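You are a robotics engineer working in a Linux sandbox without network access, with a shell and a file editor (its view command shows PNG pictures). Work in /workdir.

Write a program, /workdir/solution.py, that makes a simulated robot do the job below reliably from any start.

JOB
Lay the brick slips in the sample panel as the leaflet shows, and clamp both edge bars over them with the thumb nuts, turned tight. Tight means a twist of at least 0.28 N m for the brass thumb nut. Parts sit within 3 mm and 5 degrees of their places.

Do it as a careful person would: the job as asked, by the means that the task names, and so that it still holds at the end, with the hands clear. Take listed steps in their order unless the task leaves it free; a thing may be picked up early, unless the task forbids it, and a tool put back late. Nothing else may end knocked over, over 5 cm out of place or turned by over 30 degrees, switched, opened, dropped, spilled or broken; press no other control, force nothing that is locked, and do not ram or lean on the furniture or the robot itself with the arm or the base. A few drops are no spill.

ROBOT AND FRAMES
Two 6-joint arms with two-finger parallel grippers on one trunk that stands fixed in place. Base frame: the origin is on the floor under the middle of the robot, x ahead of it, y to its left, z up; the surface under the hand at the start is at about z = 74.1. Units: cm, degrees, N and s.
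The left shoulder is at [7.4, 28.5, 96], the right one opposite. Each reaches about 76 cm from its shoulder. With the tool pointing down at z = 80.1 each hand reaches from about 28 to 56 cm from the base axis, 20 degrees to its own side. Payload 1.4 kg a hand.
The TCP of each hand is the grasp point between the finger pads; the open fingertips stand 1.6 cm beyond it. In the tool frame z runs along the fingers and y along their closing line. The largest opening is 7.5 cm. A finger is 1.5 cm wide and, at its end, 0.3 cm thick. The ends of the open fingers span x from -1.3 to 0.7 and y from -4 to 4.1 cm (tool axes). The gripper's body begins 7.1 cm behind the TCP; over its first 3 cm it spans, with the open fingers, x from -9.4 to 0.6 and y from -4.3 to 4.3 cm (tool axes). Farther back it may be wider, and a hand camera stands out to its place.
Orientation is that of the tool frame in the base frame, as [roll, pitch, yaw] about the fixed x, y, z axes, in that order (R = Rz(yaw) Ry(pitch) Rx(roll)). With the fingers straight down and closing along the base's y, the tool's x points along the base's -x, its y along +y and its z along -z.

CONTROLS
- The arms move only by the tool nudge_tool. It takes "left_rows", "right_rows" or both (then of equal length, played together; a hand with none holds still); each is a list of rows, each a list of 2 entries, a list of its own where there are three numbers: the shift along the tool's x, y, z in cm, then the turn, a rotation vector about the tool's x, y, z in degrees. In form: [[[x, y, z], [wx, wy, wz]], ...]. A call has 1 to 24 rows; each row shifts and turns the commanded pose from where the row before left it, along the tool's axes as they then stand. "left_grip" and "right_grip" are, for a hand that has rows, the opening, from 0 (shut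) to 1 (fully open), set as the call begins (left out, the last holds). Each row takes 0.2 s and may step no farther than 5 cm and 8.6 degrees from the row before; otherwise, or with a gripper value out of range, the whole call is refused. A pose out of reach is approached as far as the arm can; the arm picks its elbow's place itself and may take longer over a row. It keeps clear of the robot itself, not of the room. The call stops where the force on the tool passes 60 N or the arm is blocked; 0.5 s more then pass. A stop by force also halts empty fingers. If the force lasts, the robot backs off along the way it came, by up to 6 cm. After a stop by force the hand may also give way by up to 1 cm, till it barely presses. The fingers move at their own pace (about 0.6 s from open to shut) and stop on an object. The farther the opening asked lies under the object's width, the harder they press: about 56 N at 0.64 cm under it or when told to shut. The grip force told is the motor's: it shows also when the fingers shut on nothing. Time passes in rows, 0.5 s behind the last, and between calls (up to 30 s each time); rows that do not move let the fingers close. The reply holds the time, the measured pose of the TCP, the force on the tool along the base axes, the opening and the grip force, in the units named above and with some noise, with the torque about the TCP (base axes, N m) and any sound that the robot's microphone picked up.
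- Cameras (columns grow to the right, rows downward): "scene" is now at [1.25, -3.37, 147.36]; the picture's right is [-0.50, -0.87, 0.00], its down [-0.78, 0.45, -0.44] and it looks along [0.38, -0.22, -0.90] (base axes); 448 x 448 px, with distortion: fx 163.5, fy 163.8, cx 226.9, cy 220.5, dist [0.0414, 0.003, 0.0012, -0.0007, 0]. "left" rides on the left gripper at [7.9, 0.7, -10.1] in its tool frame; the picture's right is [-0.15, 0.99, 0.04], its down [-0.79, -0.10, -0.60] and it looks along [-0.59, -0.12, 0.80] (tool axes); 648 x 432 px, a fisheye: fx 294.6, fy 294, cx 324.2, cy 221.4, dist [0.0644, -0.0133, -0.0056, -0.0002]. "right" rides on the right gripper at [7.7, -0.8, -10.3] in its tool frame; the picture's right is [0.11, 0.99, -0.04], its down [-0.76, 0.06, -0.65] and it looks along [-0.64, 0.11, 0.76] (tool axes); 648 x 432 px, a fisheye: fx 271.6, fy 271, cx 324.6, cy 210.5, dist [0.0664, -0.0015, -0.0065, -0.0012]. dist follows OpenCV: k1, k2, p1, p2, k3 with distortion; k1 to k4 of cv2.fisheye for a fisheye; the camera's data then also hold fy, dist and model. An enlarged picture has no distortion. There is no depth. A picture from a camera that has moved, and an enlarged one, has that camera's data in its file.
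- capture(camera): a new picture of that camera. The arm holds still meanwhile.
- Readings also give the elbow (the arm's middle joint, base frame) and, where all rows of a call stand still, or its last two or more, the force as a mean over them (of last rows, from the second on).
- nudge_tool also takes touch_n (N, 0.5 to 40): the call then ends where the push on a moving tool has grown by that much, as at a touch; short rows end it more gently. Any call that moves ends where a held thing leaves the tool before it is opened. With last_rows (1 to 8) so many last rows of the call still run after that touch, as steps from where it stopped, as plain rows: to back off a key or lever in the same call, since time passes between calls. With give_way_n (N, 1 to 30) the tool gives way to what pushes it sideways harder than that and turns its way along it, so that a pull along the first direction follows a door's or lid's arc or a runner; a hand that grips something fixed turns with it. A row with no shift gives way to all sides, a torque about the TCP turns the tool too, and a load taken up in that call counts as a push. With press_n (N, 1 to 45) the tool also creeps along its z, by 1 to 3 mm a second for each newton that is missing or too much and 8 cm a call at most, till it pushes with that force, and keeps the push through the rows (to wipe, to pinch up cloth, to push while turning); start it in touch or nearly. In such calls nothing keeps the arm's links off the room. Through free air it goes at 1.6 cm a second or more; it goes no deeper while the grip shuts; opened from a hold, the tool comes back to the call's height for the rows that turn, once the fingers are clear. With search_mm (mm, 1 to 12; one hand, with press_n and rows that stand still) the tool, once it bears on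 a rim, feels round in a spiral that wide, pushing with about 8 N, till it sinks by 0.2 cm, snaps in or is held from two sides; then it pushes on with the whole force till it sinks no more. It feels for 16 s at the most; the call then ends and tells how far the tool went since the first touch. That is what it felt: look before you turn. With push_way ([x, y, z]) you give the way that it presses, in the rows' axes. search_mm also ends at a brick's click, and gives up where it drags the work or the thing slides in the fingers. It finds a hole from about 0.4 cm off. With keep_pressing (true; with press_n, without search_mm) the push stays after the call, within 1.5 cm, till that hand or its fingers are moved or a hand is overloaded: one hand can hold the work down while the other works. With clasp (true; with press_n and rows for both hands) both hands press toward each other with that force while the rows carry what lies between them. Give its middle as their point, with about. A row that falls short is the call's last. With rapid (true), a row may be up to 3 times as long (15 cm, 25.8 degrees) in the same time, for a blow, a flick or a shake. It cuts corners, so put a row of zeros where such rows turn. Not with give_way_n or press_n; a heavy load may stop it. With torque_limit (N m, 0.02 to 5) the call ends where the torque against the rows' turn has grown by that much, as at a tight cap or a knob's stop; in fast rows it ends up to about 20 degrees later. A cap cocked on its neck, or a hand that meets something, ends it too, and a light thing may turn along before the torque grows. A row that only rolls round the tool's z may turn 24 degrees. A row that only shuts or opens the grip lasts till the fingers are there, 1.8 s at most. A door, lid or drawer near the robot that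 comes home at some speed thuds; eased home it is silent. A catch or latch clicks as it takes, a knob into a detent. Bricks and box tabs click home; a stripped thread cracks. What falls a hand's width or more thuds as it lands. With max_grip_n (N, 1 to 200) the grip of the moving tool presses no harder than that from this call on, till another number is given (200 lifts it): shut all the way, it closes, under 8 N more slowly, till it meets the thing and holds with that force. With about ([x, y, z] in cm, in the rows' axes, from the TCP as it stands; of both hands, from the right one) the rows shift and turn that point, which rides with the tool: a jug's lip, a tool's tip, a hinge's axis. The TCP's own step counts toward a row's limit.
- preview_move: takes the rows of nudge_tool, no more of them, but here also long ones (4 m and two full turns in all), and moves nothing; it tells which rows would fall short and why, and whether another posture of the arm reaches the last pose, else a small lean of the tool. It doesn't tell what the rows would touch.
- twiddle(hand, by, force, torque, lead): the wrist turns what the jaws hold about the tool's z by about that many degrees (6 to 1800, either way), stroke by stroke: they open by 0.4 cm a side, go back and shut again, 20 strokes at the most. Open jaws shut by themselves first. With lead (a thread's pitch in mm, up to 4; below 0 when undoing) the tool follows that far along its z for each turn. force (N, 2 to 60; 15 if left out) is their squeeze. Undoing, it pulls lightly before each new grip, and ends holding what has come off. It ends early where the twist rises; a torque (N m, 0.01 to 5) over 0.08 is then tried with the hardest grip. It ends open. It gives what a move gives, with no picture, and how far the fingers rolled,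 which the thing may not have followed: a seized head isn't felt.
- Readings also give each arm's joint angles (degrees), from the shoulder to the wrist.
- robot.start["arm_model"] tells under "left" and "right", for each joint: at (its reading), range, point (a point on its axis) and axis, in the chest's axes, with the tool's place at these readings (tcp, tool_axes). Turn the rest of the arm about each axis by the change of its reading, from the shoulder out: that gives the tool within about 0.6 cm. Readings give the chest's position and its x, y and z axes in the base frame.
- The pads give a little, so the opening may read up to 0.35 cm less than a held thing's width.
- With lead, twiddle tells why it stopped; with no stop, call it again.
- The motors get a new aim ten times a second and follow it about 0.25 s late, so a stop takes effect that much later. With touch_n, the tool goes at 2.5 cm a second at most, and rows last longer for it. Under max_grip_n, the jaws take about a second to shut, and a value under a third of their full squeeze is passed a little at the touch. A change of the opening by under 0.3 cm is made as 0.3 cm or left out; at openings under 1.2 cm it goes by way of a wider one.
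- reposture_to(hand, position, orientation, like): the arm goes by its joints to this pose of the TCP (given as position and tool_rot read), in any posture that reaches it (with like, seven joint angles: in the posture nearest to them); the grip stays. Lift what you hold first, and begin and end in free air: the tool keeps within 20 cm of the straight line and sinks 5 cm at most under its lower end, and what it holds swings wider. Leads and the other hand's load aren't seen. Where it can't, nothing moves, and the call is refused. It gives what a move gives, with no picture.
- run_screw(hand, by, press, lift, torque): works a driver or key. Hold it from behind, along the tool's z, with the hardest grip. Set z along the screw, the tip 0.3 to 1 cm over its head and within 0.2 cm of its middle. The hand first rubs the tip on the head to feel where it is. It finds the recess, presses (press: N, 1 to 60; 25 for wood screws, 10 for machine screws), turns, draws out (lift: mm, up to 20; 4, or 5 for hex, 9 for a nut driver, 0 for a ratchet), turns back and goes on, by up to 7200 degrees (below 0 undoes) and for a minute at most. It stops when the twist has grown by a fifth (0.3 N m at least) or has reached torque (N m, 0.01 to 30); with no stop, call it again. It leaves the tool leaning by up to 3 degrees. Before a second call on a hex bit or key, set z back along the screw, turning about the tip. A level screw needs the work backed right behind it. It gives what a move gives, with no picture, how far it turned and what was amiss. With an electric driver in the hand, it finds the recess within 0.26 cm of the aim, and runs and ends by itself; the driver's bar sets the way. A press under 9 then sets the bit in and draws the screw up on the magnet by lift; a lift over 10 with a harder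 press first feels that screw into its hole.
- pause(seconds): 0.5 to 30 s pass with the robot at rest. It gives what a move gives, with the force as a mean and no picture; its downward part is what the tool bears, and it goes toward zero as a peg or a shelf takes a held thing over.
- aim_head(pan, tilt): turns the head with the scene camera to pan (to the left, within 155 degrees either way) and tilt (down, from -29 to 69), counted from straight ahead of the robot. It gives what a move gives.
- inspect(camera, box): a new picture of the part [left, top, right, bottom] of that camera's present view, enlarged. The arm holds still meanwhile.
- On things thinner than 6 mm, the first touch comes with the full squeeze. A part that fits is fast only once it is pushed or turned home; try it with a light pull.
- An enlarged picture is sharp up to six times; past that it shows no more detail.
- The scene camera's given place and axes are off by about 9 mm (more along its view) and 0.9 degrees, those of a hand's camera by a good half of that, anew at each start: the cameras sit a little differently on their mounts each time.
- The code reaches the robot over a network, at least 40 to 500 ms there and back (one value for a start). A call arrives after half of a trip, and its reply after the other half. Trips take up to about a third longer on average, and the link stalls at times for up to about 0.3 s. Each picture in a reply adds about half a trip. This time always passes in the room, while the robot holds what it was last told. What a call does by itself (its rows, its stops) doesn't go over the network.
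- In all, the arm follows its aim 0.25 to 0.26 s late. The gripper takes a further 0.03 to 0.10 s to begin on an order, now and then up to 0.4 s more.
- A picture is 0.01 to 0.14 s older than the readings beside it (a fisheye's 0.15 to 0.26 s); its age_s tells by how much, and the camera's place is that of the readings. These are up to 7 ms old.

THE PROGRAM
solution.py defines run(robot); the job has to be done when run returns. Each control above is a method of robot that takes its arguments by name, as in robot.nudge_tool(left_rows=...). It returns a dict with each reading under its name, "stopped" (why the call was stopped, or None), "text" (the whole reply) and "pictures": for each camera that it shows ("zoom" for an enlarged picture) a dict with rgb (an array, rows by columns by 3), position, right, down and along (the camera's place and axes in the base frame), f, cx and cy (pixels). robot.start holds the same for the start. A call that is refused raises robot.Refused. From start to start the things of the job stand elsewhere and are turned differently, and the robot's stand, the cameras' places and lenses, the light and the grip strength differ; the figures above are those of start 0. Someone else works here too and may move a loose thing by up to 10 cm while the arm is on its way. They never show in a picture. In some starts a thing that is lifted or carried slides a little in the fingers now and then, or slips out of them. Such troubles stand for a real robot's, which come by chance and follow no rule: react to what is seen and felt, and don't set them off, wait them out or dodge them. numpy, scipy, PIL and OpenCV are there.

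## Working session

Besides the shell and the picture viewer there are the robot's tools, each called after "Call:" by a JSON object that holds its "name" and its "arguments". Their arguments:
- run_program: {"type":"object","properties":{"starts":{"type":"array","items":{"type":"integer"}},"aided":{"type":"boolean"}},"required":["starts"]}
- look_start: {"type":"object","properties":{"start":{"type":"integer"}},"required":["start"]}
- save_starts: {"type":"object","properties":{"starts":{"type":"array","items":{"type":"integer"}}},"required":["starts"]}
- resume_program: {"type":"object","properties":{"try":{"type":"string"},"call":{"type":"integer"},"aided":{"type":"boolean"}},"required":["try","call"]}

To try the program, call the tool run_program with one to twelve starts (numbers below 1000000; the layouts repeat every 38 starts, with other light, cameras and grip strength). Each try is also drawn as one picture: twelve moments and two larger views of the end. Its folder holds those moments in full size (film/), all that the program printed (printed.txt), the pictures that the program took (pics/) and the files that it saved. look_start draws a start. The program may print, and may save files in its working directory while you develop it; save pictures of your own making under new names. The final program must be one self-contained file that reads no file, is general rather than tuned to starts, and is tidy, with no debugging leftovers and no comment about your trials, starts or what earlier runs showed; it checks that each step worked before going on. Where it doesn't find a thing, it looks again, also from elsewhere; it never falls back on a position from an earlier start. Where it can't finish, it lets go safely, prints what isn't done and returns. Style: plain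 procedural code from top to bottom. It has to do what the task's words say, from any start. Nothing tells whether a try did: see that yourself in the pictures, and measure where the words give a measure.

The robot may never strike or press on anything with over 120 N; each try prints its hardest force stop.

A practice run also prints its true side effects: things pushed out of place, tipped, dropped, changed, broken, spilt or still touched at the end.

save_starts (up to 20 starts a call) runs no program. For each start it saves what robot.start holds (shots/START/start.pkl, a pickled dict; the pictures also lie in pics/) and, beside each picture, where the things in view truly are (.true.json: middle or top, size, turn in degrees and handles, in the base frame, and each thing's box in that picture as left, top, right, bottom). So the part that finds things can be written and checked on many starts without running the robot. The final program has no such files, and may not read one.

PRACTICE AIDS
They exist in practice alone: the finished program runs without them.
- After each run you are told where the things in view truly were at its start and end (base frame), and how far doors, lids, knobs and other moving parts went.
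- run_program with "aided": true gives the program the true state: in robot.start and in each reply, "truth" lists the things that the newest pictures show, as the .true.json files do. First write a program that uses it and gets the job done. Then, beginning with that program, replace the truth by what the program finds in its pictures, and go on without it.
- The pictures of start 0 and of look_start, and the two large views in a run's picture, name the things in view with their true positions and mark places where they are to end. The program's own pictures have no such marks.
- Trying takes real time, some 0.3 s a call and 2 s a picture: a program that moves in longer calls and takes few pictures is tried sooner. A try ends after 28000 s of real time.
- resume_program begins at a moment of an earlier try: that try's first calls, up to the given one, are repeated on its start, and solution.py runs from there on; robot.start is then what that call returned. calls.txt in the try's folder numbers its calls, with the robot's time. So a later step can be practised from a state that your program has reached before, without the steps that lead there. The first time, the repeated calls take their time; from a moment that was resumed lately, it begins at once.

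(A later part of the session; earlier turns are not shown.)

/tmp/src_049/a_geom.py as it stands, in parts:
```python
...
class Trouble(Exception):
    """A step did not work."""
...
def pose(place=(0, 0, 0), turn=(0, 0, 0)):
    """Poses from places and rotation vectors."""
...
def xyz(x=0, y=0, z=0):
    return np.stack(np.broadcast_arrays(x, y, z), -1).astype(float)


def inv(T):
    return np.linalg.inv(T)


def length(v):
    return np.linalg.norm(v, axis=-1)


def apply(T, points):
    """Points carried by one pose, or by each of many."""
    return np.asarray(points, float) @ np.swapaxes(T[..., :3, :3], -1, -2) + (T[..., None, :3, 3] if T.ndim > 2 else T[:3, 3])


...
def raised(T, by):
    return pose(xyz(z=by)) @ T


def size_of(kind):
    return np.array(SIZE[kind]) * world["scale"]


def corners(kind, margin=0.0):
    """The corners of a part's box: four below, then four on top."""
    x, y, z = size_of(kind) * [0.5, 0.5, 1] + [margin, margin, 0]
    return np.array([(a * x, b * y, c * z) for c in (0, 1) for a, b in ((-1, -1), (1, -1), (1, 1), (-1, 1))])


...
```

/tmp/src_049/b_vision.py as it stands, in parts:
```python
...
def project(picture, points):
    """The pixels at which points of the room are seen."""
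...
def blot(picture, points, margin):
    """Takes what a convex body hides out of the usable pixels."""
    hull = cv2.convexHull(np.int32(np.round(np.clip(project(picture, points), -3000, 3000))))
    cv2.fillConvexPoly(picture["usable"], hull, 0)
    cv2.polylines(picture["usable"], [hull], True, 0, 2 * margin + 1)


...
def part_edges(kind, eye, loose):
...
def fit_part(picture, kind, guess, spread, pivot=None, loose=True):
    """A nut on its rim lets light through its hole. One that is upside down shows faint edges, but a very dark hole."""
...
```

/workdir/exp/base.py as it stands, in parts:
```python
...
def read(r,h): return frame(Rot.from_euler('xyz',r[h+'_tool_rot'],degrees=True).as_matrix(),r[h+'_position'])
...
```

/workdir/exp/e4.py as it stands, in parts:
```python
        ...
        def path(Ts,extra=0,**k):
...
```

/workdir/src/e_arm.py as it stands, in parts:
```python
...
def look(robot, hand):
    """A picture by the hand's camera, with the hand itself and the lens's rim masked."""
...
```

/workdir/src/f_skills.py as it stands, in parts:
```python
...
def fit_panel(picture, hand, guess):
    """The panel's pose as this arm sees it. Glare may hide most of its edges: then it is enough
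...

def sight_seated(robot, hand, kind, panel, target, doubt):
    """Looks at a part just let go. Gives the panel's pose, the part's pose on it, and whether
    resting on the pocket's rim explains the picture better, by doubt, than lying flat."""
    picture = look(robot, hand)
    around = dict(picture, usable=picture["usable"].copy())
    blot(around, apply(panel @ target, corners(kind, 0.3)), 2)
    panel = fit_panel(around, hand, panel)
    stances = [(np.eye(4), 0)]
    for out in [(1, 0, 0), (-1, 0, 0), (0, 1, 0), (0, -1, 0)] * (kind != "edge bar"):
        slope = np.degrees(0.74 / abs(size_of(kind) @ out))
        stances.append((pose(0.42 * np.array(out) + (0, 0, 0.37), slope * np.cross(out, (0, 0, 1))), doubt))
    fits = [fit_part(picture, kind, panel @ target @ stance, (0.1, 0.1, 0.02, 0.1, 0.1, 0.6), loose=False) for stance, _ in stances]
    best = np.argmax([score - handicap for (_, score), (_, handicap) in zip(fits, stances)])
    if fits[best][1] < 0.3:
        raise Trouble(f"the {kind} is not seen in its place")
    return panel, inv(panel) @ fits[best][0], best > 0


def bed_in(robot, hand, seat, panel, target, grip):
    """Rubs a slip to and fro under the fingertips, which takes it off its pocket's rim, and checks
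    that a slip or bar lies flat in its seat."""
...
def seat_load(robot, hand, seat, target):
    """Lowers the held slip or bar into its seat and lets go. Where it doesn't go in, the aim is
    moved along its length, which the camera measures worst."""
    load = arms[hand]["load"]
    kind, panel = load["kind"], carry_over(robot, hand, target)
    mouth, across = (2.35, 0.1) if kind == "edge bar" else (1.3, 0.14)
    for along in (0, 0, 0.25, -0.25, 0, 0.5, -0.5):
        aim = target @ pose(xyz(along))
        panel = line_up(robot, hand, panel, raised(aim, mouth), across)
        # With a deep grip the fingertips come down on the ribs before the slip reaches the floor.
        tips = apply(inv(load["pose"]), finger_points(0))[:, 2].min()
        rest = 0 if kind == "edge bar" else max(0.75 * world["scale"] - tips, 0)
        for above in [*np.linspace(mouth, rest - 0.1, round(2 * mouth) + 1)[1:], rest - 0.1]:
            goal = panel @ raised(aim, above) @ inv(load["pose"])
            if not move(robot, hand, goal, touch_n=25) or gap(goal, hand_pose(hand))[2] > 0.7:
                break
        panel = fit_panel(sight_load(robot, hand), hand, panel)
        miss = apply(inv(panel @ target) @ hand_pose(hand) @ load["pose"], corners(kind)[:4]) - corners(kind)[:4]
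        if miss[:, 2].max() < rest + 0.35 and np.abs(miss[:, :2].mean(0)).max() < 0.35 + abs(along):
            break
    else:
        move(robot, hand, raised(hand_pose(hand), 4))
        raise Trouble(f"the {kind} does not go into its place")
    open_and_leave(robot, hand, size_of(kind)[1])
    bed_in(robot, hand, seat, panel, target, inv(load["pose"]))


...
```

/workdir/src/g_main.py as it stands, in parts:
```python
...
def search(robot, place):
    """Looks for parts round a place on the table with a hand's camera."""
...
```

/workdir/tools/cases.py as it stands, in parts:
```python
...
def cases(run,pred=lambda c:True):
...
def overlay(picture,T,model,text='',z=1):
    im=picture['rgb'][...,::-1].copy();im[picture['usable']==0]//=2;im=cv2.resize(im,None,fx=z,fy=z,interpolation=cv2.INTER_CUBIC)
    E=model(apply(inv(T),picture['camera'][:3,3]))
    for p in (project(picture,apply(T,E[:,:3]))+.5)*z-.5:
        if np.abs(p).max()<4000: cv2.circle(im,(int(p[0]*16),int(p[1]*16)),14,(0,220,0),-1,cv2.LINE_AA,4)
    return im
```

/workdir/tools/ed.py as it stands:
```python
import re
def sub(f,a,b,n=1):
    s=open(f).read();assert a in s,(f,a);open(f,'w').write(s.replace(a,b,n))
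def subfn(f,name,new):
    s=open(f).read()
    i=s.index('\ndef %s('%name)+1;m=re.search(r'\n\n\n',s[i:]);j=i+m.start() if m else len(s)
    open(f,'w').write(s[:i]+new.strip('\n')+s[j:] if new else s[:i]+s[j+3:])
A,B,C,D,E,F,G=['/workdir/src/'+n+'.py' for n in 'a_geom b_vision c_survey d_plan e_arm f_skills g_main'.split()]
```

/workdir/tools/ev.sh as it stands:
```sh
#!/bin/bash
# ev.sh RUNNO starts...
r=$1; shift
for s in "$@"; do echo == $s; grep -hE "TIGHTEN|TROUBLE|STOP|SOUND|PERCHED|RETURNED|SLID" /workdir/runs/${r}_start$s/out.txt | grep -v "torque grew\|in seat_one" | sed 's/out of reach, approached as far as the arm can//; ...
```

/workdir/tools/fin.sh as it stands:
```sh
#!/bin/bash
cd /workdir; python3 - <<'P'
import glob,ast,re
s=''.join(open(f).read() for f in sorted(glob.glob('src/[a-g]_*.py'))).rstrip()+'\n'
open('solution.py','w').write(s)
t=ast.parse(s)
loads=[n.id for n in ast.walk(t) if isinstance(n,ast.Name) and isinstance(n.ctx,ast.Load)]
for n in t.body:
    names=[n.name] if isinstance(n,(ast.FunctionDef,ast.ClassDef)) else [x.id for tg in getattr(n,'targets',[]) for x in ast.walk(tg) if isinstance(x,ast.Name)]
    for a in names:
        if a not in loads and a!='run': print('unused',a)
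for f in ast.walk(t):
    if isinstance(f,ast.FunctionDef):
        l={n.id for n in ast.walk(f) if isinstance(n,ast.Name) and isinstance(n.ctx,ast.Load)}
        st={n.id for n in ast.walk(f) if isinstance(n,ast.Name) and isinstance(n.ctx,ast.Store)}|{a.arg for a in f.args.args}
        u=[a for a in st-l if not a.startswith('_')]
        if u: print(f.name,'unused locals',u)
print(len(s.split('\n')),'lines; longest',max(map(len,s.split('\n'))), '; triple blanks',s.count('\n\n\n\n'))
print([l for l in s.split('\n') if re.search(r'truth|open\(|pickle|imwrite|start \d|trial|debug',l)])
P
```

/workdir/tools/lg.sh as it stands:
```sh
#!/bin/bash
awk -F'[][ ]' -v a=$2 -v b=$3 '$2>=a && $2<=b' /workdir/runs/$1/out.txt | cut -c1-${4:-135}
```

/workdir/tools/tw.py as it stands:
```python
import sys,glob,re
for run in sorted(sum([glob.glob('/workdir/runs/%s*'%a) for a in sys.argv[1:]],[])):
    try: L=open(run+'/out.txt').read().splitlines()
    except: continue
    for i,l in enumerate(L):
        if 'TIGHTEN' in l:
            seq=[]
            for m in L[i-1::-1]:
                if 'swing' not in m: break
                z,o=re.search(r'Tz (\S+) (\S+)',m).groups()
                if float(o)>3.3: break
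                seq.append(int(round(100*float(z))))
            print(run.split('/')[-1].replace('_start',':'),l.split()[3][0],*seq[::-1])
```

Call:
{"name": "run_program", "arguments": {"starts": [1001,1002,1005,1007,1009], "aided": true}}

```text
start 1001: the program ran to its end; ended at 1401 s after 742 calls; force stops 0; side effects: none; picture: runs/063_start1001/film.png
truly, at the start (base frame, cm): sample panel middle [37.0, -15.6, 76.0], turned -89.0 degrees; yellow brick slip middle [30.4, -57.3, 74.5], turned -167.0 degrees; yellow brick slip middle [22.0, -29.7, 74.5], turned -89.0 degrees; red brick slip middle [33.2, 15.2, 74.5], turned -178.0 degrees; red brick slip middle [30.9, 23.3, 74.5], turned 179.0 degrees; brown half slip middle [33.6, 33.8, 74.5], turned -66.0 degrees; brown half slip middle [51.4, 30.1, 74.5], turned 95.0 degrees; brown half slip middle [60.7, -40.9, 74.5], turned 7.0 degrees; brown half slip middle [48.5, -56.7, 74.5], turned 157.0 degrees; edge bar middle [21.8, -5.0, 74.2], turned 1.0 degrees; edge bar middle [31.9, -45.1, 74.2], turned 88.0 degrees; brass thumb nut middle [50.0, 11.8, 74.5], turned 2.0 degrees; brass thumb nut middle [57.3, -48.1, 74.5], turned -123.0 degrees; fence nut middle [38.7, 45.7, 74.4], turned -84.0 degrees; leaflet middle [67.3, -10.7, 86.8], turned -80.0 degrees
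truly, at the end (base frame, cm): sample panel middle [37.0, -15.6, 76.0], turned -89.0 degrees; yellow brick slip middle [37.3, -26.1, 75.7], turned -89.0 degrees; yellow brick slip middle [36.7, -5.0, 75.7], turned 91.0 degrees; red brick slip middle [30.1, -15.8, 75.7], turned -89.0 degrees; red brick slip middle [43.9, -15.3, 75.7], turned -89.0 degrees; brown half slip middle [29.8, 0.0, 75.7], turned -89.0 degrees; brown half slip middle [43.5, 0.3, 75.7], turned 91.0 degrees; brown half slip middle [44.3, -31.2, 75.7], turned -89.0 degrees; brown half slip middle [30.5, -31.5, 75.7], turned 91.0 degrees; edge bar middle [36.4, 6.3, 77.0], turned 92.0 degrees; edge bar middle [37.5, -37.4, 77.0], turned 91.0 degrees; brass thumb nut middle [36.5, 6.3, 78.3], turned 67.0 degrees; brass thumb nut middle [37.5, -37.4, 78.3], turned 112.0 degrees; cross screwdriver middle [23.0, 63.2, 75.3], turned 57.0 degrees; fence nut middle [37.6, 52.9, 74.4], turned -135.0 degrees; fence nut middle [38.7, 45.7, 74.4], turned -84.0 degrees
The panel is laid and both thumb nuts are tight.

start 1002: the program ran to its end; ended at 1348 s after 708 calls; force stops 0; side effects: none; picture: runs/063_start1002/film.png
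truly, at the start (base frame, cm): sample panel middle [42.3, -9.8, 75.6], turned -82.0 degrees; yellow brick slip middle [35.8, 39.4, 74.2], turned -157.0 degrees; yellow brick slip middle [34.4, -42.2, 74.2], turned -1.0 degrees; red brick slip middle [41.4, 22.3, 74.2], turned -15.0 degrees; red brick slip middle [32.6, -60.5, 74.2], turned -78.0 degrees; brown half slip middle [56.7, 21.8, 74.2], turned 90.0 degrees; brown half slip middle [55.7, 37.4, 74.2], turned 94.0 degrees; brown half slip middle [58.4, -44.4, 74.2], turned -19.0 degrees; brown half slip middle [45.3, -53.3, 74.2], turned 123.0 degrees; edge bar middle [25.1, 2.0, 74.0], turned -2.0 degrees; edge bar middle [26.8, -20.3, 74.0], turned 3.0 degrees; brass thumb nut middle [47.6, 36.0, 74.2], turned 89.0 degrees; brass thumb nut middle [58.2, -31.7, 74.2], turned 163.0 degrees; fence nut middle [45.6, 51.9, 74.2], turned -72.0 degrees; handle knob middle [52.4, 51.0, 75.9], turned -52.0 degrees; fence nut middle [43.5, 57.7, 74.2], turned -111.0 degrees
truly, at the end (base frame, cm): sample panel middle [42.4, -9.7, 75.6], turned -82.0 degrees; yellow brick slip middle [40.9, 0.0, 75.4], turned 98.0 degrees; yellow brick slip middle [43.8, -19.4, 75.4], turned 98.0 degrees; red brick slip middle [48.7, -8.8, 75.4], turned -82.0 degrees; red brick slip middle [36.0, -10.6, 75.4], turned 98.0 degrees; brown half slip middle [46.6, 5.8, 75.4], turned -82.0 degrees; brown half slip middle [33.9, 3.9, 75.4], turned 98.0 degrees; brown half slip middle [50.8, -23.2, 75.4], turned 98.0 degrees; brown half slip middle [38.1, -25.1, 75.4], turned -82.0 degrees; edge bar middle [39.4, 10.5, 76.6], turned 98.0 degrees; edge bar middle [45.3, -29.8, 76.6], turned -82.0 degrees; brass thumb nut middle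 [39.5, 10.4, 77.8], turned 73.0 degrees; brass thumb nut middle [45.3, -29.8, 77.8], turned 156.0 degrees; cross screwdriver middle [34.0, 68.9, 75.0], turned 27.0 degrees
The panel is laid and both thumb nuts are tight.

start 1005: the program ran to its end; ended at 1430 s after 861 calls; force stops 0; side effects: none; picture: runs/063_start1005/film.png
truly, at the start (base frame, cm): sample panel middle [38.8, -12.5, 76.1], turned -84.0 degrees; yellow brick slip middle [19.5, 22.6, 74.6], turned 92.0 degrees; yellow brick slip middle [32.8, -44.6, 74.6], turned 3.0 degrees; red brick slip middle [32.7, 26.3, 74.6], turned 105.0 degrees; red brick slip middle [37.8, -54.5, 74.6], turned 9.0 degrees; brown half slip middle [57.2, 19.0, 74.6], turned 96.0 degrees; brown half slip middle [48.2, 30.9, 74.6], turned 152.0 degrees; brown half slip middle [59.4, -39.7, 74.6], turned 108.0 degrees; brown half slip middle [63.9, -52.6, 74.6], turned 173.0 degrees; edge bar middle [20.4, -6.0, 74.3], turned 8.0 degrees; edge bar middle [24.8, -28.5, 74.3], turned 3.0 degrees; brass thumb nut middle [54.2, -0.6, 74.6], turned 93.0 degrees; brass thumb nut middle [62.1, -28.8, 74.6], turned 109.0 degrees; fence nut middle [35.3, 49.5, 74.5], turned -94.0 degrees
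truly, at the end (base frame, cm): sample panel middle [38.7, -12.5, 76.1], turned -84.0 degrees; yellow brick slip middle [37.6, -2.0, 75.8], turned 96.0 degrees; yellow brick slip middle [39.9, -23.1, 75.8], turned 96.0 degrees; red brick slip middle [45.7, -11.8, 75.8], turned 96.0 degrees; red brick slip middle [31.9, -13.3, 75.8], turned 96.0 degrees; brown half slip middle [30.0, 2.7, 75.8], turned -84.0 degrees; brown half slip middle [44.1, 4.2, 75.8], turned 96.0 degrees; brown half slip middle [33.4, -29.0, 75.8], turned -84.0 degrees; brown half slip middle [47.3, -27.7, 75.8], turned 96.0 degrees; edge bar middle [36.4, 9.5, 77.1], turned 96.0 degrees; edge bar middle [41.1, -34.5, 77.1], turned 96.0 degrees; brass thumb nut middle [36.4, 9.5, 78.4], turned -27.0 degrees; brass thumb nut middle [41.1, -34.5, 78.4], turned -169.0 degrees; cross screwdriver middle [21.9, 58.8, 75.5], turned 124.0 degrees; fence nut middle [35.4, 55.3, 74.5], turned -84.0 degrees; fence nut middle [35.3, 49.5, 74.5], turned -94.0 degrees
A step failed: the edge bar does not go into its place.
The panel is laid and both thumb nuts are tight.

start 1007: the program ran to its end; ended at 1437 s after 749 calls; force stops 0; side effects: none; picture: runs/063_start1007/film.png
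truly, at the start (base frame, cm): sample panel middle [42.9, -19.6, 76.1], turned -85.0 degrees; yellow brick slip middle [34.1, 24.0, 74.7], turned 146.0 degrees; yellow brick slip middle [42.2, -51.6, 74.7], turned 6.0 degrees; red brick slip middle [46.3, 10.5, 74.7], turned 171.0 degrees; red brick slip middle [29.2, -32.7, 74.7], turned -85.0 degrees; brown half slip middle [63.0, 12.4, 74.7], turned -156.0 degrees; brown half slip middle [52.9, 20.3, 74.7], turned 15.0 degrees; brown half slip middle [53.0, -65.0, 74.7], turned -2.0 degrees; brown half slip middle [61.4, -51.4, 74.7], turned 41.0 degrees; edge bar middle [28.0, -10.8, 74.5], turned 1.0 degrees; edge bar middle [45.2, -57.8, 74.5], turned 93.0 degrees; brass thumb nut middle [61.3, -22.8, 74.7], turned -118.0 degrees; brass thumb nut middle [64.0, -17.0, 74.7], turned 111.0 degrees; leaflet middle [80.1, -18.1, 88.3], turned -84.0 degrees
truly, at the end (base frame, cm): sample panel middle [42.8, -19.6, 76.1], turned -85.0 degrees; yellow brick slip middle [42.0, -10.0, 75.8], turned 95.0 degrees; yellow brick slip middle [43.7, -29.2, 75.8], turned -85.0 degrees; red brick slip middle [49.2, -19.1, 75.8], turned -85.0 degrees; red brick slip middle [36.5, -20.2, 75.8], turned 95.0 degrees; brown half slip middle [47.9, -4.6, 75.8], turned 95.0 degrees; brown half slip middle [35.1, -5.7, 75.8], turned -85.0 degrees; brown half slip middle [37.8, -34.6, 75.8], turned -85.0 degrees; brown half slip middle [50.4, -33.5, 75.8], turned -85.0 degrees; edge bar middle [44.6, -39.6, 77.0], turned -85.0 degrees; edge bar middle [41.1, 0.4, 77.0], turned 95.0 degrees; brass thumb nut middle [44.6, -39.6, 78.2], turned 155.0 degrees; brass thumb nut middle [41.0, 0.4, 78.2], turned -128.0 degrees; cross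 screwdriver middle [25.5, 56.5, 75.4], turned 65.0 degrees
The panel is laid and both thumb nuts are tight.

start 1009: the program ran to its end; ended at 1469 s after 749 calls; force stops 0; side effects: none; picture: runs/063_start1009/film.png
truly, at the start (base frame, cm): sample panel middle [42.9, -5.7, 77.0], turned -92.0 degrees; yellow brick slip middle [33.0, 39.9, 75.5], turned 126.0 degrees; yellow brick slip middle [39.5, -54.8, 75.5], turned 74.0 degrees; red brick slip middle [41.6, 24.4, 75.5], turned -15.0 degrees; red brick slip middle [57.6, -38.6, 75.5], turned -180.0 degrees; brown half slip middle [64.2, 24.2, 75.5], turned -79.0 degrees; brown half slip middle [65.9, 33.8, 75.5], turned 10.0 degrees; brown half slip middle [35.5, -36.6, 75.5], turned 7.0 degrees; brown half slip middle [54.2, -48.6, 75.5], turned 50.0 degrees; edge bar middle [27.6, 7.9, 75.3], turned 1.0 degrees; edge bar middle [26.9, -17.6, 75.3], turned -3.0 degrees; brass thumb nut middle [56.6, 7.8, 75.5], turned -160.0 degrees; brass thumb nut middle [32.9, -30.7, 75.5], turned 38.0 degrees; fence nut middle [48.6, 55.9, 75.5], turned -125.0 degrees
truly, at the end (base frame, cm): sample panel middle [42.9, -5.7, 77.0], turned -92.0 degrees; yellow brick slip middle [43.3, 4.4, 76.7], turned 88.0 degrees; yellow brick slip middle [42.6, -15.8, 76.7], turned -92.0 degrees; red brick slip middle [36.3, -5.6, 76.7], turned -92.0 degrees; red brick slip middle [49.7, -5.9, 76.7], turned -92.0 degrees; brown half slip middle [50.1, 9.4, 76.7], turned 88.0 degrees; brown half slip middle [36.6, 9.9, 76.7], turned -92.0 degrees; brown half slip middle [49.3, -21.2, 76.7], turned 88.0 degrees; brown half slip middle [35.8, -20.7, 76.7], turned -92.0 degrees; edge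 bar middle [43.6, 15.5, 78.0], turned 88.0 degrees; edge bar middle [42.4, -26.8, 78.0], turned -92.0 degrees; brass thumb nut middle [43.5, 15.5, 79.2], turned -142.0 degrees; brass thumb nut middle [42.4, -26.9, 79.2], turned 78.0 degrees; cross screwdriver middle [33.2, 73.1, 76.3], turned 104.0 degrees
A step failed: the red slip rests on the rim of its pocket.
The panel is laid and both thumb nuts are tight.
```

```bash
cd /workdir && tools/fin.sh >/dev/null; N=22 tools/ev.sh 063 1001 1002 1005 1007 1009 | grep -v SLID; python3 tools/tw.py 063 | cut -c1-120
```

```text
== 1001
[221 t410] PERCHED [ 0.27  0.05  0.38  0.   -2.11  0.  ] true [0.08 0.02 0.09 0.  ]
[405 t727] PERCHED [ 0.03 -0.12  0.34  0.   -4.46 -0.01] true [0.07 0.05 0.09 0.  ]
[459 t810] PERCHED [-0.69 -0.03  0.38  0.01  4.44  0.22] true [-0.19  0.01  0.09  0.  ]
[468 t825] PERCHED [-0.54 -0.04  0.38  0.01  4.45  0.16] true [-0.09  0.    0.09  0.  ]
[655 t1202] TIGHTEN True 6 0.08 0.58
[734 t1389] TIGHTEN True 7 0.07 0.59
== 1002
[222 t409] PERCHED [-0.36  0.1   0.38 -0.    2.24 -0.11] true [0.1  0.02 0.12 0.  ]
[231 t424] PERCHED [-0.51  0.09  0.38 -0.    2.24 -0.1 ] true [-0.1   0.05  0.12  0.  ]
[374 t663] PERCHED [-0.46  0.05  0.38  0.01  4.79  0.07] true [-0.07 -0.01  0.12  0.  ]
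[601 t1110] TIGHTEN True 7 0.09 0.6
[700 t1334] TIGHTEN True 6 0.07 0.5
== 1005
[292 t472] PERCHED [-0.21  0.08  0.36 -0.    4.42  0.01] true [ 0.13 -0.11  0.07  0.  ]
[596 t888] TROUBLE in seat_load the edge bar does not go into its place
[744 t1181] TIGHTEN True 6 0.07500000000000001 0.55
[853 t1419] TIGHTEN True 11 0.1 0.59
== 1007
[222 t425] PERCHED [ 0.25  0.05  0.37  0.01 -2.28 -0.17] true [-0.05 -0.03  0.04  0.  ]
[231 t440] PERCHED [ 0.4   0.09  0.37  0.01 -2.28 -0.18] true [ 0.05 -0.04  0.04  0.  ]
[425 t763] PERCHED [-0.62 -0.11  0.39  0.    4.85  0.14] true [-0.12 -0.09  0.04  0.  ]
[612 t1136] TIGHTEN True 7 0.11 0.59
[741 t1420] TIGHTEN True 8 0.05 0.61
== 1009
[241 t446] PERCHED [ 0.34  0.06  0.37  0.   -2.2  -0.23] true [0.07 0.04 0.06 0.  ]
[250 t461] PERCHED [ 0.32  0.08  0.37  0.01 -2.2  -0.37] true [ 0.07 -0.06  0.06  0.  ]
[259 t477] PERCHED [ 0.32  0.1   0.38  0.01 -2.21 -0.36] true [0.07 0.04 0.06 0.  ]
[259 t477] TROUBLE in seat_load the red slip rests on the rim of its pocket
[279 t519] PERCHED [-0.    0.07  0.36  0.01 -2.21 -0.45] true [-0.13  0.03  0.06  0.  ]
[288 t535] PERCHED [ 0.05  0.13  0.36  0.   -2.21 -0.33] true [-0.14  0.13  0.06  0.  ]
[297 t550] RETURNED 3
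[332 t613] PERCHED [ 0.42  0.04  0.38  0.01 -4.63 -0.32] true [0.15 0.18 0.06 0.  ]
[634 t1203] TIGHTEN True 15 0.08 0.52
[741 t1453] TIGHTEN True 9 0.1 0.55
063:1001 T 34 47 59 58
063:1001 T 34 36 41 58 59
063:1002 T 34 44 47 50 60
063:1002 T 36 39 56 50
063:1005 T 39 41 57 55
063:1005 T 20 26 16 22 34 43 58 48 59
063:1007 T 28 30 39 58 59
063:1007 T 19 34 36 42 61
063:1009 T 38 34 41 46 46 40 33 26 25 35 41 58 52
063:1009 T 20 25 34 41 47 49 55
```

```bash
cd /workdir && tools/lg.sh 063_start1009 241 241 150; tools/lg.sh 063_start1009 259 259 150;  tools/lg.sh 063_start1009 279 279 150; tools/lg.sh 063_start1002 222 222 150; cat tools/fits.py | cut -c1-200; cat tools/cases.py | cut -c1-220
```

```text
[241 t446]    fit#195 fit_panel 0.68 [-0.02 -0.02  0.06  0.1  -0.26  0.05]
[241 t446]    fit#196 fit_part 0.49 [-0.05 -0.01  0.01  0.    0.02 -0.79]
[241 t446]    fit#197 fit_part 0.54 [-0.4  -0.01  0.01  0.    0.01 -0.58]
[241 t446]    fit#198 fit_part 0.75 [ 0.08 -0.06  0.01 -0.    0.   -0.23]
[241 t446]    fit#199 fit_part 0.47 [-0.13 -0.32  0.01 -0.02  0.01 -0.27]
[241 t446]    fit#200 fit_part 0.48 [-0.14  0.23  0.01  0.03  0.02 -1.01]
[241 t446] PERCHED [ 0.34  0.06  0.37  0.   -2.2  -0.23] true [0.07 0.04 0.06 0.  ]
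[259 t477]    fit#207 fit_panel 0.68 [ 0.03  0.01  0.04 -0.02  0.08  0.  ]
[259 t477]    fit#208 fit_part 0.41 [-0.05 -0.13  0.01  0.    0.01 -0.4 ]
[259 t477]    fit#209 fit_part 0.49 [-0.41 -0.09  0.01  0.    0.   -0.2 ]
[259 t477]    fit#210 fit_part 0.75 [ 0.1  -0.1   0.01  0.    0.01 -0.36]
[259 t477]    fit#211 fit_part 0.56 [-0.12 -0.36  0.02 -0.02  0.02 -0.37]
[259 t477]    fit#212 fit_part 0.42 [-0.14  0.17  0.01  0.02  0.02 -1.11]
[259 t477] PERCHED [ 0.32  0.1   0.38  0.01 -2.21 -0.36] true [0.07 0.04 0.06 0.  ]
[259 t477] TROUBLE in seat_load the red slip rests on the rim of its pocket
[259 t477] TROUBLE in seat_one the red slip rests on the rim of its pocket
[279 t519]    fit#214 fit_panel 0.65 [-0.12 -0.   -0.01 -0.28 -0.18  0.09]
[279 t519]    fit#215 fit_part 0.49 [-0.13  0.12  0.01 -0.   -0.01 -0.38]
[279 t519]    fit#216 fit_part 0.72 [-0.42  0.07  0.01 -0.   -0.01 -0.45]
[279 t519]    fit#217 fit_part 0.57 [ 0.25  0.08  0.01 -0.   -0.01 -0.24]
[279 t519]    fit#218 fit_part 0.52 [-0.11 -0.14  0.01 -0.01 -0.01 -0.47]
[279 t519]    fit#219 fit_part 0.63 [-0.1   0.34  0.02  0.01 -0.02 -0.49]
[279 t519] PERCHED [-0.    0.07  0.36  0.01 -2.21 -0.45] true [-0.13  0.03  0.06  0.  ]
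[222 t409]    fit#174 fit_panel 0.70 [ 0.1  -0.1   0.04  0.21  0.18 -0.24]
[222 t409]    fit#175 fit_part 0.50 [-0.01 -0.07  0.02  0.02 -0.01  0.09]
[222 t409]    fit#176 fit_part 0.71 [-0.05 -0.1   0.01 -0.    0.04 -0.11]
[222 t409]    fit#177 fit_part 0.65 [ 0.33 -0.1   0.    0.   -0.    0.26]
[222 t409]    fit#178 fit_part 0.68 [ 0.17 -0.38  0.01 -0.02  0.    0.07]
[222 t409]    fit#179 fit_part 0.39 [ 0.06  0.16  0.02  0.04 -0.    0.02]
[222 t409] PERCHED [-0.36  0.1   0.38 -0.    2.24 -0.11] true [0.1  0.02 0.12 0.  ]
import sys,pickle,cv2
sys.path.insert(0,'/workdir/tools');from mont import mont
def loadall(f):
    L=[];f=open(f,'rb')
    try:
        while 1:L.append(pickle.load(f))
    except EOFError: return L
if __name__=='__main__':
    L=loadall(sys.argv[1]+'/fits.pkl');ids=[int(a) for a in sys.argv[2:]]
    mont([cv2.imdecode(L[i],1) for i in ids],'/tmp/a.png',2 if len(ids)<=4 else 3,1 if len(ids)<=4 else .75)
import sys,glob,cv2,pickle,os;sys.path.insert(0,'/workdir/tools');from fits import loadall;from mont import mont
exec(''.join(open(f).read() for f in sorted(glob.glob('/workdir/src/[a-g]_*.py'))))
np.set_printoptions(suppress=True, precision=2, linewidth=170)
def cases(run,pred=lambda c:True):
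    run='/workdir/runs/'+run;ix=run+'/index.pkl'
    if not os.path.exists(ix):
        pickle.dump({cv2.imread(f)[100:300:20,200:400:20,::-1].tobytes():f for f in glob.glob(run+'/pics/*.png') if 'left' in f or 'right' in f},open(ix,'wb'))
    I=pickle.load(open(ix,'rb'))
    for c in loadall(run+'/cases.pkl'):
        if pred(c) and c['key'] in I:
            rgb=cv2.imread(I[c['key']])[...,::-1].copy()
            c['pic']=dict(c['meta'],rgb=rgb,channels=channels(rgb),usable=cv2.imdecode(c['usable'],0));world.update(scale=c['scale'],seated=c['seated']);yield c
def overlay(picture,T,model,text='',z=1):
    im=picture['rgb'][...,::-1].copy();im[picture['usable']==0]//=2;im=cv2.resize(im,None,fx=z,fy=z,interpolation=cv2.INTER_CUBIC)
    E=model(apply(inv(T),picture['camera'][:3,3]))
    for p in (project(picture,apply(T,E[:,:3]))+.5)*z-.5:
        if np.abs(p).max()<4000: cv2.circle(im,(int(p[0]*16),int(p[1]*16)),14,(0,220,0),-1,cv2.LINE_AA,4)
    return im
```

```bash
cd /workdir && cat > /tmp/t.py <<'E'
exec(open('/workdir/tools/cases.py').read())
ims=[]
for run,ids in (('063_start1009',(208,210)),('063_start1002',(175,176))):
    for c in cases(run,lambda c:c['i'] in ids):
        m=lambda eye:part_edges(c['kind'],eye,False);z=2.2
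        im=overlay(c['pic'],c['T'],m,z=z);p=project(c['pic'],apply(c['T'],corners(c['kind'])))*z;mid=np.int32((p.min(0)+p.max(0))/2)
        ims.append(cv2.getRectSubPix(im,(420,640),(float(mid[0]),float(max(mid[1],320)))))
cv2.imwrite('/tmp/a.png',np.hstack(ims))
E
python3 /tmp/t.py
```

```text
(no output)
```

View /tmp/a.png

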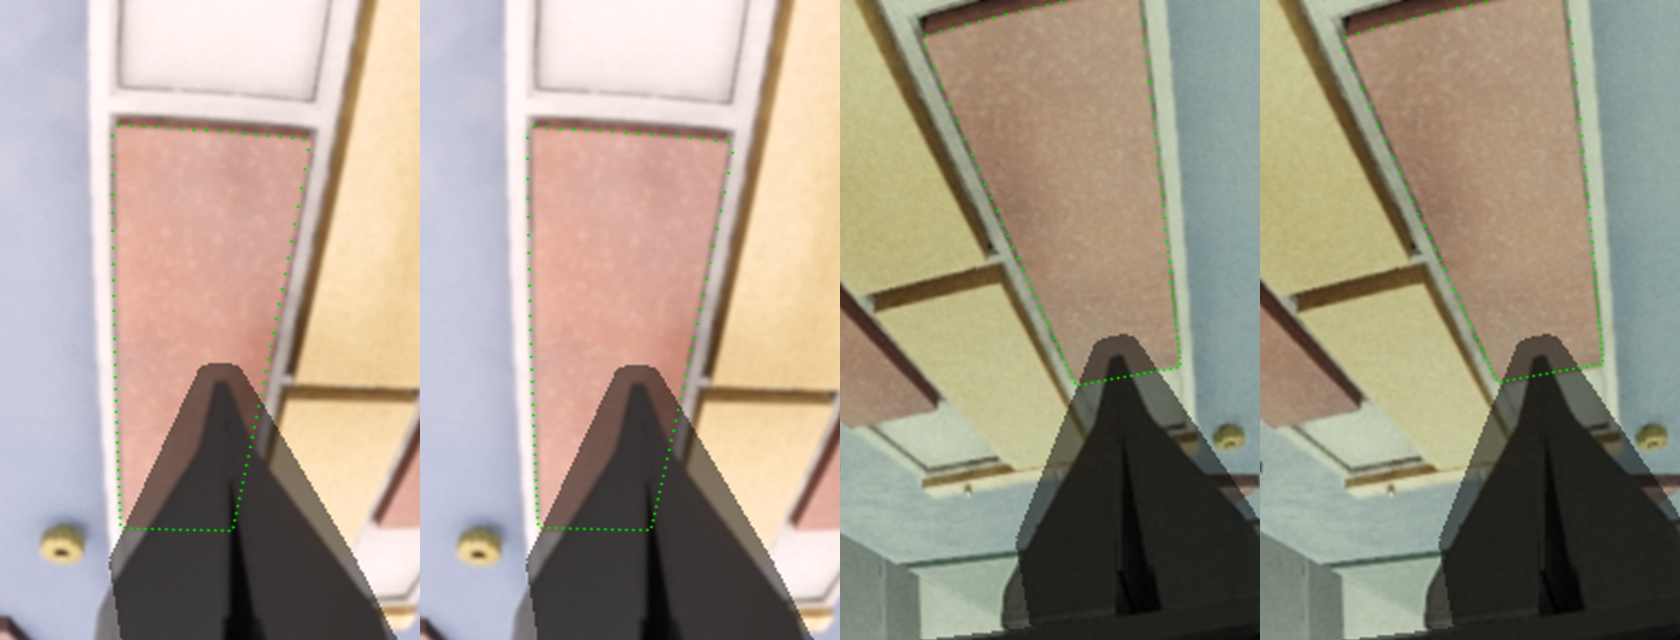

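```bash
cd /workdir && grep -h "SEATED" runs/0[3-6]*/out.txt | wc -l; echo perched; grep -c "" /dev/null; grep "PERCHED" runs/0[2-6]*/out.txt | wc -l; grep "PERCHED" runs/0[2-6]*/out.txt | grep -vE " 0\. *\]$" | cut -c1-150; echo seated-tilted; grep "SEATED" runs/0[3-6]*/out.txt | grep -vE " 0\. *\]$" | cut -c1-170; echo; grep -l "seat_load the .* rests on\|return_to the .* rests on" runs/0[3-6]*/out.txt; for r in $(ls -d runs/0[3-5]* | awk -F_ '!s[$1]++'); do echo -n "$r:$(grep -c 'far \* way' $r/solution.py) "; done
```

```text
822
perched
0
62
runs/036_start34/out.txt:[301 t540] PERCHED [ 0.28  0.13  0.34  0.02 -4.95 -0.53] true [-0.35 -0.01  0.5   4.  ]
seated-tilted
runs/033_start8/out.txt:[245 t471] SEATED right 6 14 [-0.19 -0.14  0.    0.01  0.03  0.65] true [-0.27  0.03  0.46  4.  ]
runs/036_start34/out.txt:[309 t553] SEATED left 5 19 [ 0.11  0.14 -0.01  0.    0.09 -0.34] true [-0.43 -0.13  0.5   4.  ]

runs/063_start1009/out.txt
runs/030_start0:0 runs/031_start0:0 runs/032_start0:0 runs/033_start2:0 runs/034_start10:0 runs/035_start17:0 runs/036_start13:0 runs/037_start9:0 runs/038_start12:1 runs/039_start32:1 runs/040_start6:1 runs/041_start0:1 runs/042_start10:1 runs/043_start6:1 runs/044_start10:1 runs/045_start10:1 runs/046_start10:1 runs/047_start10:1 runs/048_start0:1 runs/049_start14:1 runs/050_start18:1 runs/051_start19:1 runs/052_start25:1 runs/053_start25:1 runs/054_start101:1 runs/055_start101:1 runs/056_start101:1 runs/057_start101:1 runs/058_start101:1 runs/059_start101:1 
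```

```bash
cd /workdir && cat > /tmp/t.py <<'E'
exec(open('/workdir/tools/cases.py').read())
import re
rows=[]
for d in sorted(glob.glob('/workdir/runs/0[3-6]*/out.txt')):
    run=d.split('/')[-2];L=open(d).read().split('\n');ids={}
    for k,l in enumerate(L):
        true=not re.search(r' 0\. *\]$',l)
        if 'PERCHED' in l or ('SEATED' in l and true):
            f=[x for x in L[k-9:k] if 'fit#' in x];j=max(i for i,x in enumerate(f) if 'fit_panel' in x)
            ids[int(re.search(r'fit#(\d+)',f[j+1]).group(1))]=true
    if not ids or not os.path.exists(d[:-7]+'cases.pkl') or not os.path.exists(d[:-7]+'pics'): continue
    for c in cases(run,lambda c:c['i'] in ids):
        kind,g,pic=c['kind'],c['guess'],c['pic'];sp=(0.1,0.1,0.02,0.1,0.1,0.6)
        per=[]
        for out in [(1,0,0),(-1,0,0),(0,1,0),(0,-1,0)]:
            slope=np.degrees(0.74/abs(size_of(kind)@out))
            T,s=fit_part(pic,kind,g@pose(0.42*np.array(out)+(0,0,0.37),slope*np.cross(out,(0,0,1))),sp,loose=False);per.append((s,(inv(g)@T)[:3,3]@out))
        p=max(per)[0];p2=max([s for s,o in per if o>0.18]+[0])
        fl=[fit_part(pic,kind,raised(g,z),sp,loose=False)[1] for z in (0,0.2,0.35)]
        rows.append((ids[c['i']],p-fl[0],p2-fl[0],p-max(fl[:2]),p-max(fl[0],fl[2])))
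R=np.array(rows,float);print('true\n',R[R[:,0]>0]);F=R[R[:,0]==0,1:];print(len(F),'false: pct 50/75/90/100\n',np.percentile(F,[50,75,90,100],axis=0))
E
python3 /tmp/t.py
```

```text
true
 [[ 1.    0.3   0.3   0.3   0.26]
 [ 1.    0.07  0.07  0.07 -0.01]
 [ 1.    0.02  0.02 -0.08 -0.08]]
61 false: pct 50/75/90/100
 [[0.17 0.17 0.07 0.03]
 [0.21 0.2  0.11 0.07]
 [0.26 0.26 0.15 0.12]
 [0.35 0.35 0.24 0.18]]
```

```bash
cd /workdir && python3 - <<'E'
exec(open('/workdir/tools/ed.py').read())
subfn(F,'sight_seated','''
def sight_seated(robot, hand, kind, panel, target, doubt):
    """Looks at a part just let go. Gives the panel's pose, the part's pose on it, and whether
    resting on the pocket's rim explains the picture better, by doubt, than lying flat. The dark
    gap round a flat slip may make it look wider, as if it lay higher."""
    picture = look(robot, hand)
    around = dict(picture, usable=picture["usable"].copy())
    blot(around, apply(panel @ target, corners(kind, 0.3)), 2)
    panel = fit_panel(around, hand, panel)
    stances = [(np.eye(4), 0), (pose(xyz(z=0.35)), 0)]
    for out in [(1, 0, 0), (-1, 0, 0), (0, 1, 0), (0, -1, 0)] * (kind != "edge bar"):
        slope = np.degrees(0.74 / abs(size_of(kind) @ out))
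        stances.append((pose(0.42 * np.array(out) + (0, 0, 0.37), slope * np.cross(out, (0, 0, 1))), doubt))
    fits = [fit_part(picture, kind, panel @ target @ stance, (0.1, 0.1, 0.02, 0.1, 0.1, 0.6), loose=False) for stance, _ in stances]
    best = np.argmax([score - handicap for (_, score), (_, handicap) in zip(fits, stances)])
    if fits[best][1] < 0.3:
        raise Trouble(f"the {kind} is not seen in its place")
    perched = best > 1
    return panel, inv(panel) @ fits[best if perched else 0][0], perched
''')
E
grep -n "PICKED\|lined\|TROUBLE\|SEATED\|SETDOWN" runs/063_start1005/out.txt | awk -F'[][ ]' '$2>=440 && $2<660' | cut -d: -f2 | cut -c1-150
```

```text
[448 t718]   lined 5 [ 0.02 -0.01  0.01  0.13  0.04 -0.02] true [ 0.05 -0.02  0.11  0.  ]
[458 t728] SEATED right 9 19 [-0.01 -0.03  0.02  0.1  -0.   -0.02] true [-0.05 -0.01  0.06  0.  ]
[487 t793] PICKED left edge bar 4 vs plan [-0.12  0.02  0.06 -0.13  0.24  0.09] open 3.92 3.9733333333333327
[509 t816]   lined 18 [ 0.1   0.01 -0.02  0.02 -0.03 -0.1 ] true [ 0.34 -0.12 -0.09  1.  ]
[520 t824]   lined 7 [-0.02 -0.07 -0.33 -0.07  0.17 -0.01] true [ 0.23 -0.21 -0.39  0.  ]
[533 t835]   lined 9 [-0.02  0.04 -0.19  0.03 -0.02  0.42] true [ 0.3  -0.17 -0.29  0.  ]
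[544 t844]   lined 7 [-0.04  0.05 -0.21 -0.12  0.05  0.1 ] true [ 0.26 -0.16 -0.29  0.  ]
[558 t855]   lined 10 [ 0.07 -0.01 -0.17  0.08 -0.09  0.05] true [ 0.34 -0.12 -0.19  1.  ]
[576 t870]   lined 14 [-0.03  0.03 -0.2   0.01  0.07  0.01] true [ 0.28 -0.12 -0.29  0.  ]
[591 t883]   lined 11 [ 0.08  0.   -0.28 -0.06 -0.09 -0.02] true [ 0.29 -0.11 -0.29  0.  ]
[596 t888] TROUBLE in seat_load the edge bar does not go into its place
[596 t888] TROUBLE in seat_one the edge bar does not go into its place
[604 t900] SETDOWN left 6 [38. 21.]
[619 t928] PICKED left edge bar 4 vs plan [-0.05  0.02 -0.01 -0.01  0.05 -0.2 ] open 3.92 3.9733333333333327
[626 t935]   lined 4 [ 0.05  0.01  0.05 -0.1   0.05  0.12] true [ 0.24 -0.11 -0.09  0.  ]
[636 t945] SEATED left 8 17 [-0.09 -0.    0.03  0.05 -0.   -0.  ] true [ 0.04 -0.09  0.06  0.  ]
[653 t979] PICKED left thumb nut 4 vs plan [ 0.04 -0.04 -0.1   0.12  0.19  0.65] open 2.6 2.71859649122807
[659 t989] SETDOWN left 6 [50. 18.]
```

```bash
cd /workdir && tools/lg.sh 063_start1005 487 524 130 | grep -v "settle\|move" | head -30; ids=$(tools/lg.sh 063_start1005 520 520 130 | grep -o "fit#[0-9]*" | cut -c5- | sed -n '1p;$p'); python3 tools/fits.py runs/063_start1005 $ids
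```

```text
[487 t793]    fit#297 fit_part 0.53 [-0.01  0.    0.    0.    0.37  0.02]
[487 t793]    fit#298 fit_part 0.71 [-0.05  0.02  0.05 -0.02  0.19 -0.06]
[487 t793] PICKED left edge bar 4 vs plan [-0.12  0.02  0.06 -0.13  0.24  0.09] open 3.92 3.9733333333333327
[488 t798]   travel left 1 [35.43  9.12 82.72] [ 34.  27. 106.  38.  97.  44.]
[489 t798]    fit#299 fit_part 0.65 [ 0.   -0.   -0.   -0.    0.02 -0.01]
[489 t798]    fit#300 fit_part 0.66 [ 0.01 -0.01 -0.03 -0.02  0.07  0.  ]
[489 t798]    fit#301 fit_panel 0.70 [ 0.09  0.09 -0.22  0.01 -0.17 -0.08]
[493 t801]    fit#302 fit_part 0.61 [-0.   -0.    0.   -0.   -0.   -0.01]
[493 t801]    fit#303 fit_panel 0.73 [ 0.12 -0.05  0.05  0.27  0.33  0.4 ]
[498 t806]    fit#304 fit_part 0.65 [-0.    0.    0.   -0.   -0.01  0.  ]
[498 t806]    fit#305 fit_panel 0.73 [ 0.06 -0.02  0.07  0.05 -0.15 -0.35]
[500 t807]    fit#306 fit_part 0.65 [-0.    0.    0.   -0.   -0.01 -0.  ]
[500 t807]    fit#307 fit_panel 0.74 [-0.16  0.04 -0.01 -0.01 -0.02 -0.1 ]
[505 t811]    fit#308 fit_part 0.58 [-0. -0.  0.  0. -0. -0.]
[505 t811]    fit#309 fit_part 0.70 [-0.09  0.    0.02 -0.05 -0.23 -0.03]
[505 t811]    fit#310 fit_panel 0.75 [ 0.14  0.01 -0.01  0.12  0.13  0.24]
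[509 t816]   lined 18 [ 0.1   0.01 -0.02  0.02 -0.03 -0.1 ] true [ 0.34 -0.12 -0.09  1.  ]
[513 t819]    fit#311 fit_part 0.68 [-0.    0.    0.   -0.   -0.01 -0.  ]
[513 t819]    fit#312 fit_panel 0.77 [-0.05 -0.07 -0.12 -0.24  0.05 -0.05]
[515 t820]    fit#313 fit_part 0.69 [-0.    0.    0.   -0.   -0.01  0.  ]
[515 t820]    fit#314 fit_panel 0.76 [ 0.08 -0.01  0.1   0.05 -0.09 -0.08]
[520 t824]    fit#315 fit_part 0.66 [-0.    0.    0.   -0.   -0.01 -0.  ]
[520 t824]    fit#316 fit_panel 0.76 [-0.02  0.04  0.05  0.05 -0.08  0.04]
[520 t824]   lined 7 [-0.02 -0.07 -0.33 -0.07  0.17 -0.01] true [ 0.23 -0.21 -0.39  0.  ]
[524 t828]    fit#317 fit_part 0.67 [-0.    0.    0.   -0.    0.01 -0.  ]
[524 t828]    fit#318 fit_panel 0.76 [-0.02  0.03 -0.13 -0.05  0.   -0.1 ]
```

View /tmp/a.png

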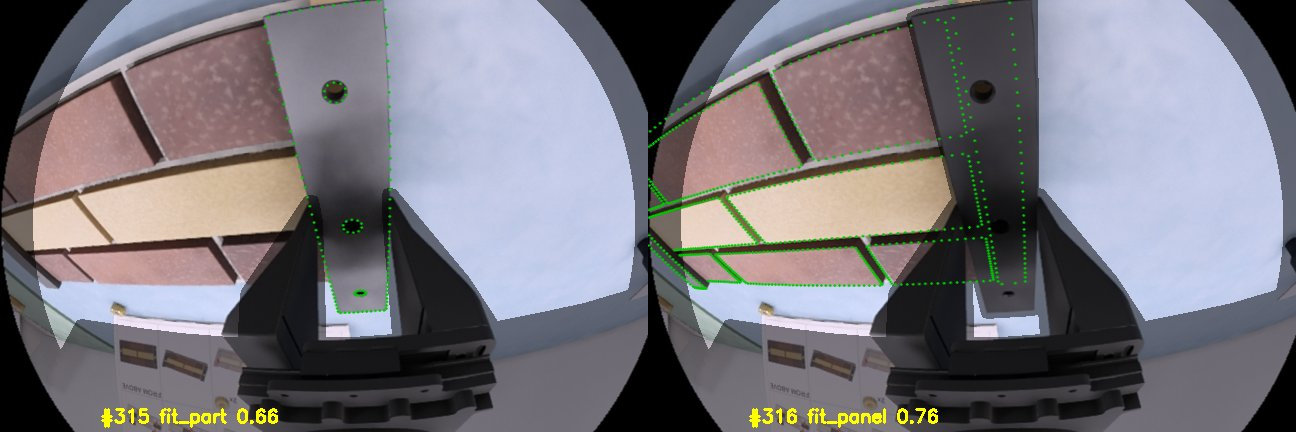

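```bash
cd /workdir && cat > /tmp/t.py <<'E'
import glob,re,numpy as np
np.set_printoptions(suppress=True,precision=2,linewidth=170)
R={}
for d in sorted(glob.glob('runs/0[456]*/out.txt')):
    kind=None;cur=[]
    for l in open(d):
        m=re.search(r'PICKED \w+ (\w+ \w+)',l)
        if m: kind=m.group(1);cur=[]
        if 'lined' in l and 'None' not in l:
            a,b=[np.array(x.split(),float) for x in re.findall(r'\[([-0-9. ]+)\]',l)];cur.append(np.r_[b[:2]-a[:2],b[:2]])
        if ('SEATED' in l or 'seat_load the edge bar does not go' in l or 'slip does not go' in l) and cur:
            R.setdefault(kind,[]).append(np.r_[cur[0],len(cur),'SEATED' in l]);
            if len(cur)>2: print(d[5:-8],kind,len(cur),np.mean(cur,0)[:2],'last true',cur[-1][2:])
            cur=[]
for k,v in R.items():
    v=np.array(v);print(k,len(v),'bias',v[:,:2].mean(0),'std',v[:,:2].std(0),'tries',np.bincount(v[:,4].astype(int)))
E
python3 /tmp/t.py
```

```text
041_start1 yellow slip 3 [-0.05  0.04] last true [-0.1   0.06]
041_start3 half slip 3 [0.43 0.03] last true [0.31 0.17]
042_start10 half slip 4 [-0.35 -0.04] last true [-0.36 -0.07]
042_start11 half slip 4 [ 0.11 13.88] last true [ 0.11 13.88]
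042_start6 edge bar 4 [ 0.24 -0.01] last true [ 0.19 -0.01]
042_start8 edge bar 3 [ 0.01 -0.1 ] last true [-0.01 -0.05]
049_start18 edge bar 3 [ 0.04 -0.  ] last true [0.07 0.03]
049_start21 yellow slip 3 [-0.09  0.09] last true [-0.01 -0.04]
051_start35 yellow slip 3 [-0.04  0.07] last true [-0.    0.07]
054_start56 edge bar 3 [0.02 0.19] last true [0.03 0.27]
054_start60 half slip 4 [0.56 0.07] last true [0.37 0.  ]
054_start60 edge bar 4 [-0.12  0.26] last true [-0.18  0.4 ]
054_start60 edge bar 4 [ 0.08 -0.  ] last true [0.15 0.1 ]
054_start60 edge bar 3 [0.06 0.01] last true [ 0.06 -0.1 ]
054_start74 edge bar 4 [-0.05  0.17] last true [-0.07  0.16]
056_start147 edge bar 3 [ 0.08 -0.13] last true [ 0.05 -0.08]
063_start1005 edge bar 7 [ 0.27 -0.15] last true [ 0.29 -0.11]
yellow slip 131 bias [-0.78  0.  ] std [3.84 0.08] tries [  0 120   8   3]
red slip 130 bias [0.04 0.5 ] std [0.1  2.57] tries [  0 126   4]
half slip 256 bias [-0.53 -0.29] std [2.76 2.95] tries [  0 242  10   1   3]
edge bar 120 bias [-0.03  0.5 ] std [1.55 2.75] tries [  0 106   4   5   4   0   0   1]
```

```bash
cd /workdir && python3 - <<'E'
exec(open('/workdir/tools/ed.py').read())
sub(F,'''moved along its length, which the camera measures worst."""''','''moved a little, first along its length, which the camera measures worst."""''')
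sub(F,'''    for along in (0, 0, 0.25, -0.25, 0, 0.5, -0.5):
        aim = target @ pose(xyz(along))''','''    for aside in ((0, 0), (0, 0), (0.25, 0), (-0.25, 0), (0, 0.2), (0, -0.2), (0.5, 0), (-0.5, 0)):
        aim = target @ pose(xyz(*aside))''')
sub(F,"< 0.35 + abs(along):","< 0.35 + length(aside):")
E
cat > tools/seq.sh <<'E'
#!/bin/bash
ls /workdir/runs/$1/pics | grep png | sort -n | sed 's/.png//; s/_left/l/; s/_right/r/' | awk -v a=${2:-0} -v b=${3:-9999} '$1+0>=a && $1+0<=b {if($0~/zoom/){if(!z)printf "\n";z=1}else{z=0;printf "%s ",$0}}'; echo
E
chmod +x tools/seq.sh; tools/seq.sh 061_start1007 240 470; tools/seq.sh 061_start1009 490; tools/seq.sh 061_start1005 590
```

```text
241r 245r 248r 254r 259r 271r 
281l 283l 287l 289l 293l 296l 302l 313l 
323r 325r 329r 333r 336r 339r 344r 356r 
365l 367l 377l 379l 383l 388l 393l 405l 
415r 418r 425r 427r 429r 437r 440r 443r 445r 448r 
460r 469r 
494l 504l 
513l 515l 519l 521l 526l 531l 538l 541l 
550r 552r 557r 559r 562r 565r 568r 572r 574r 579r 586r 589r 
599r 601r 612r 614r 616r 619r 
708l 710l 712l 716l 
728l 731l 733l 740l 
751l 753l 756l 763l 765l 771l 773l 777l 779l 781l 

590l 592l 595l 599l 602l 606l 610l 612l 617l 621l 623l 627l 631l 636l 
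650l 652l 657l 659l 663l 670l 673l 
683l 685l 
696r 698r 703r 705r 707r 712r 
794r 796r 800r 802r 813l 815l 819l 822l 825l 827l 
```

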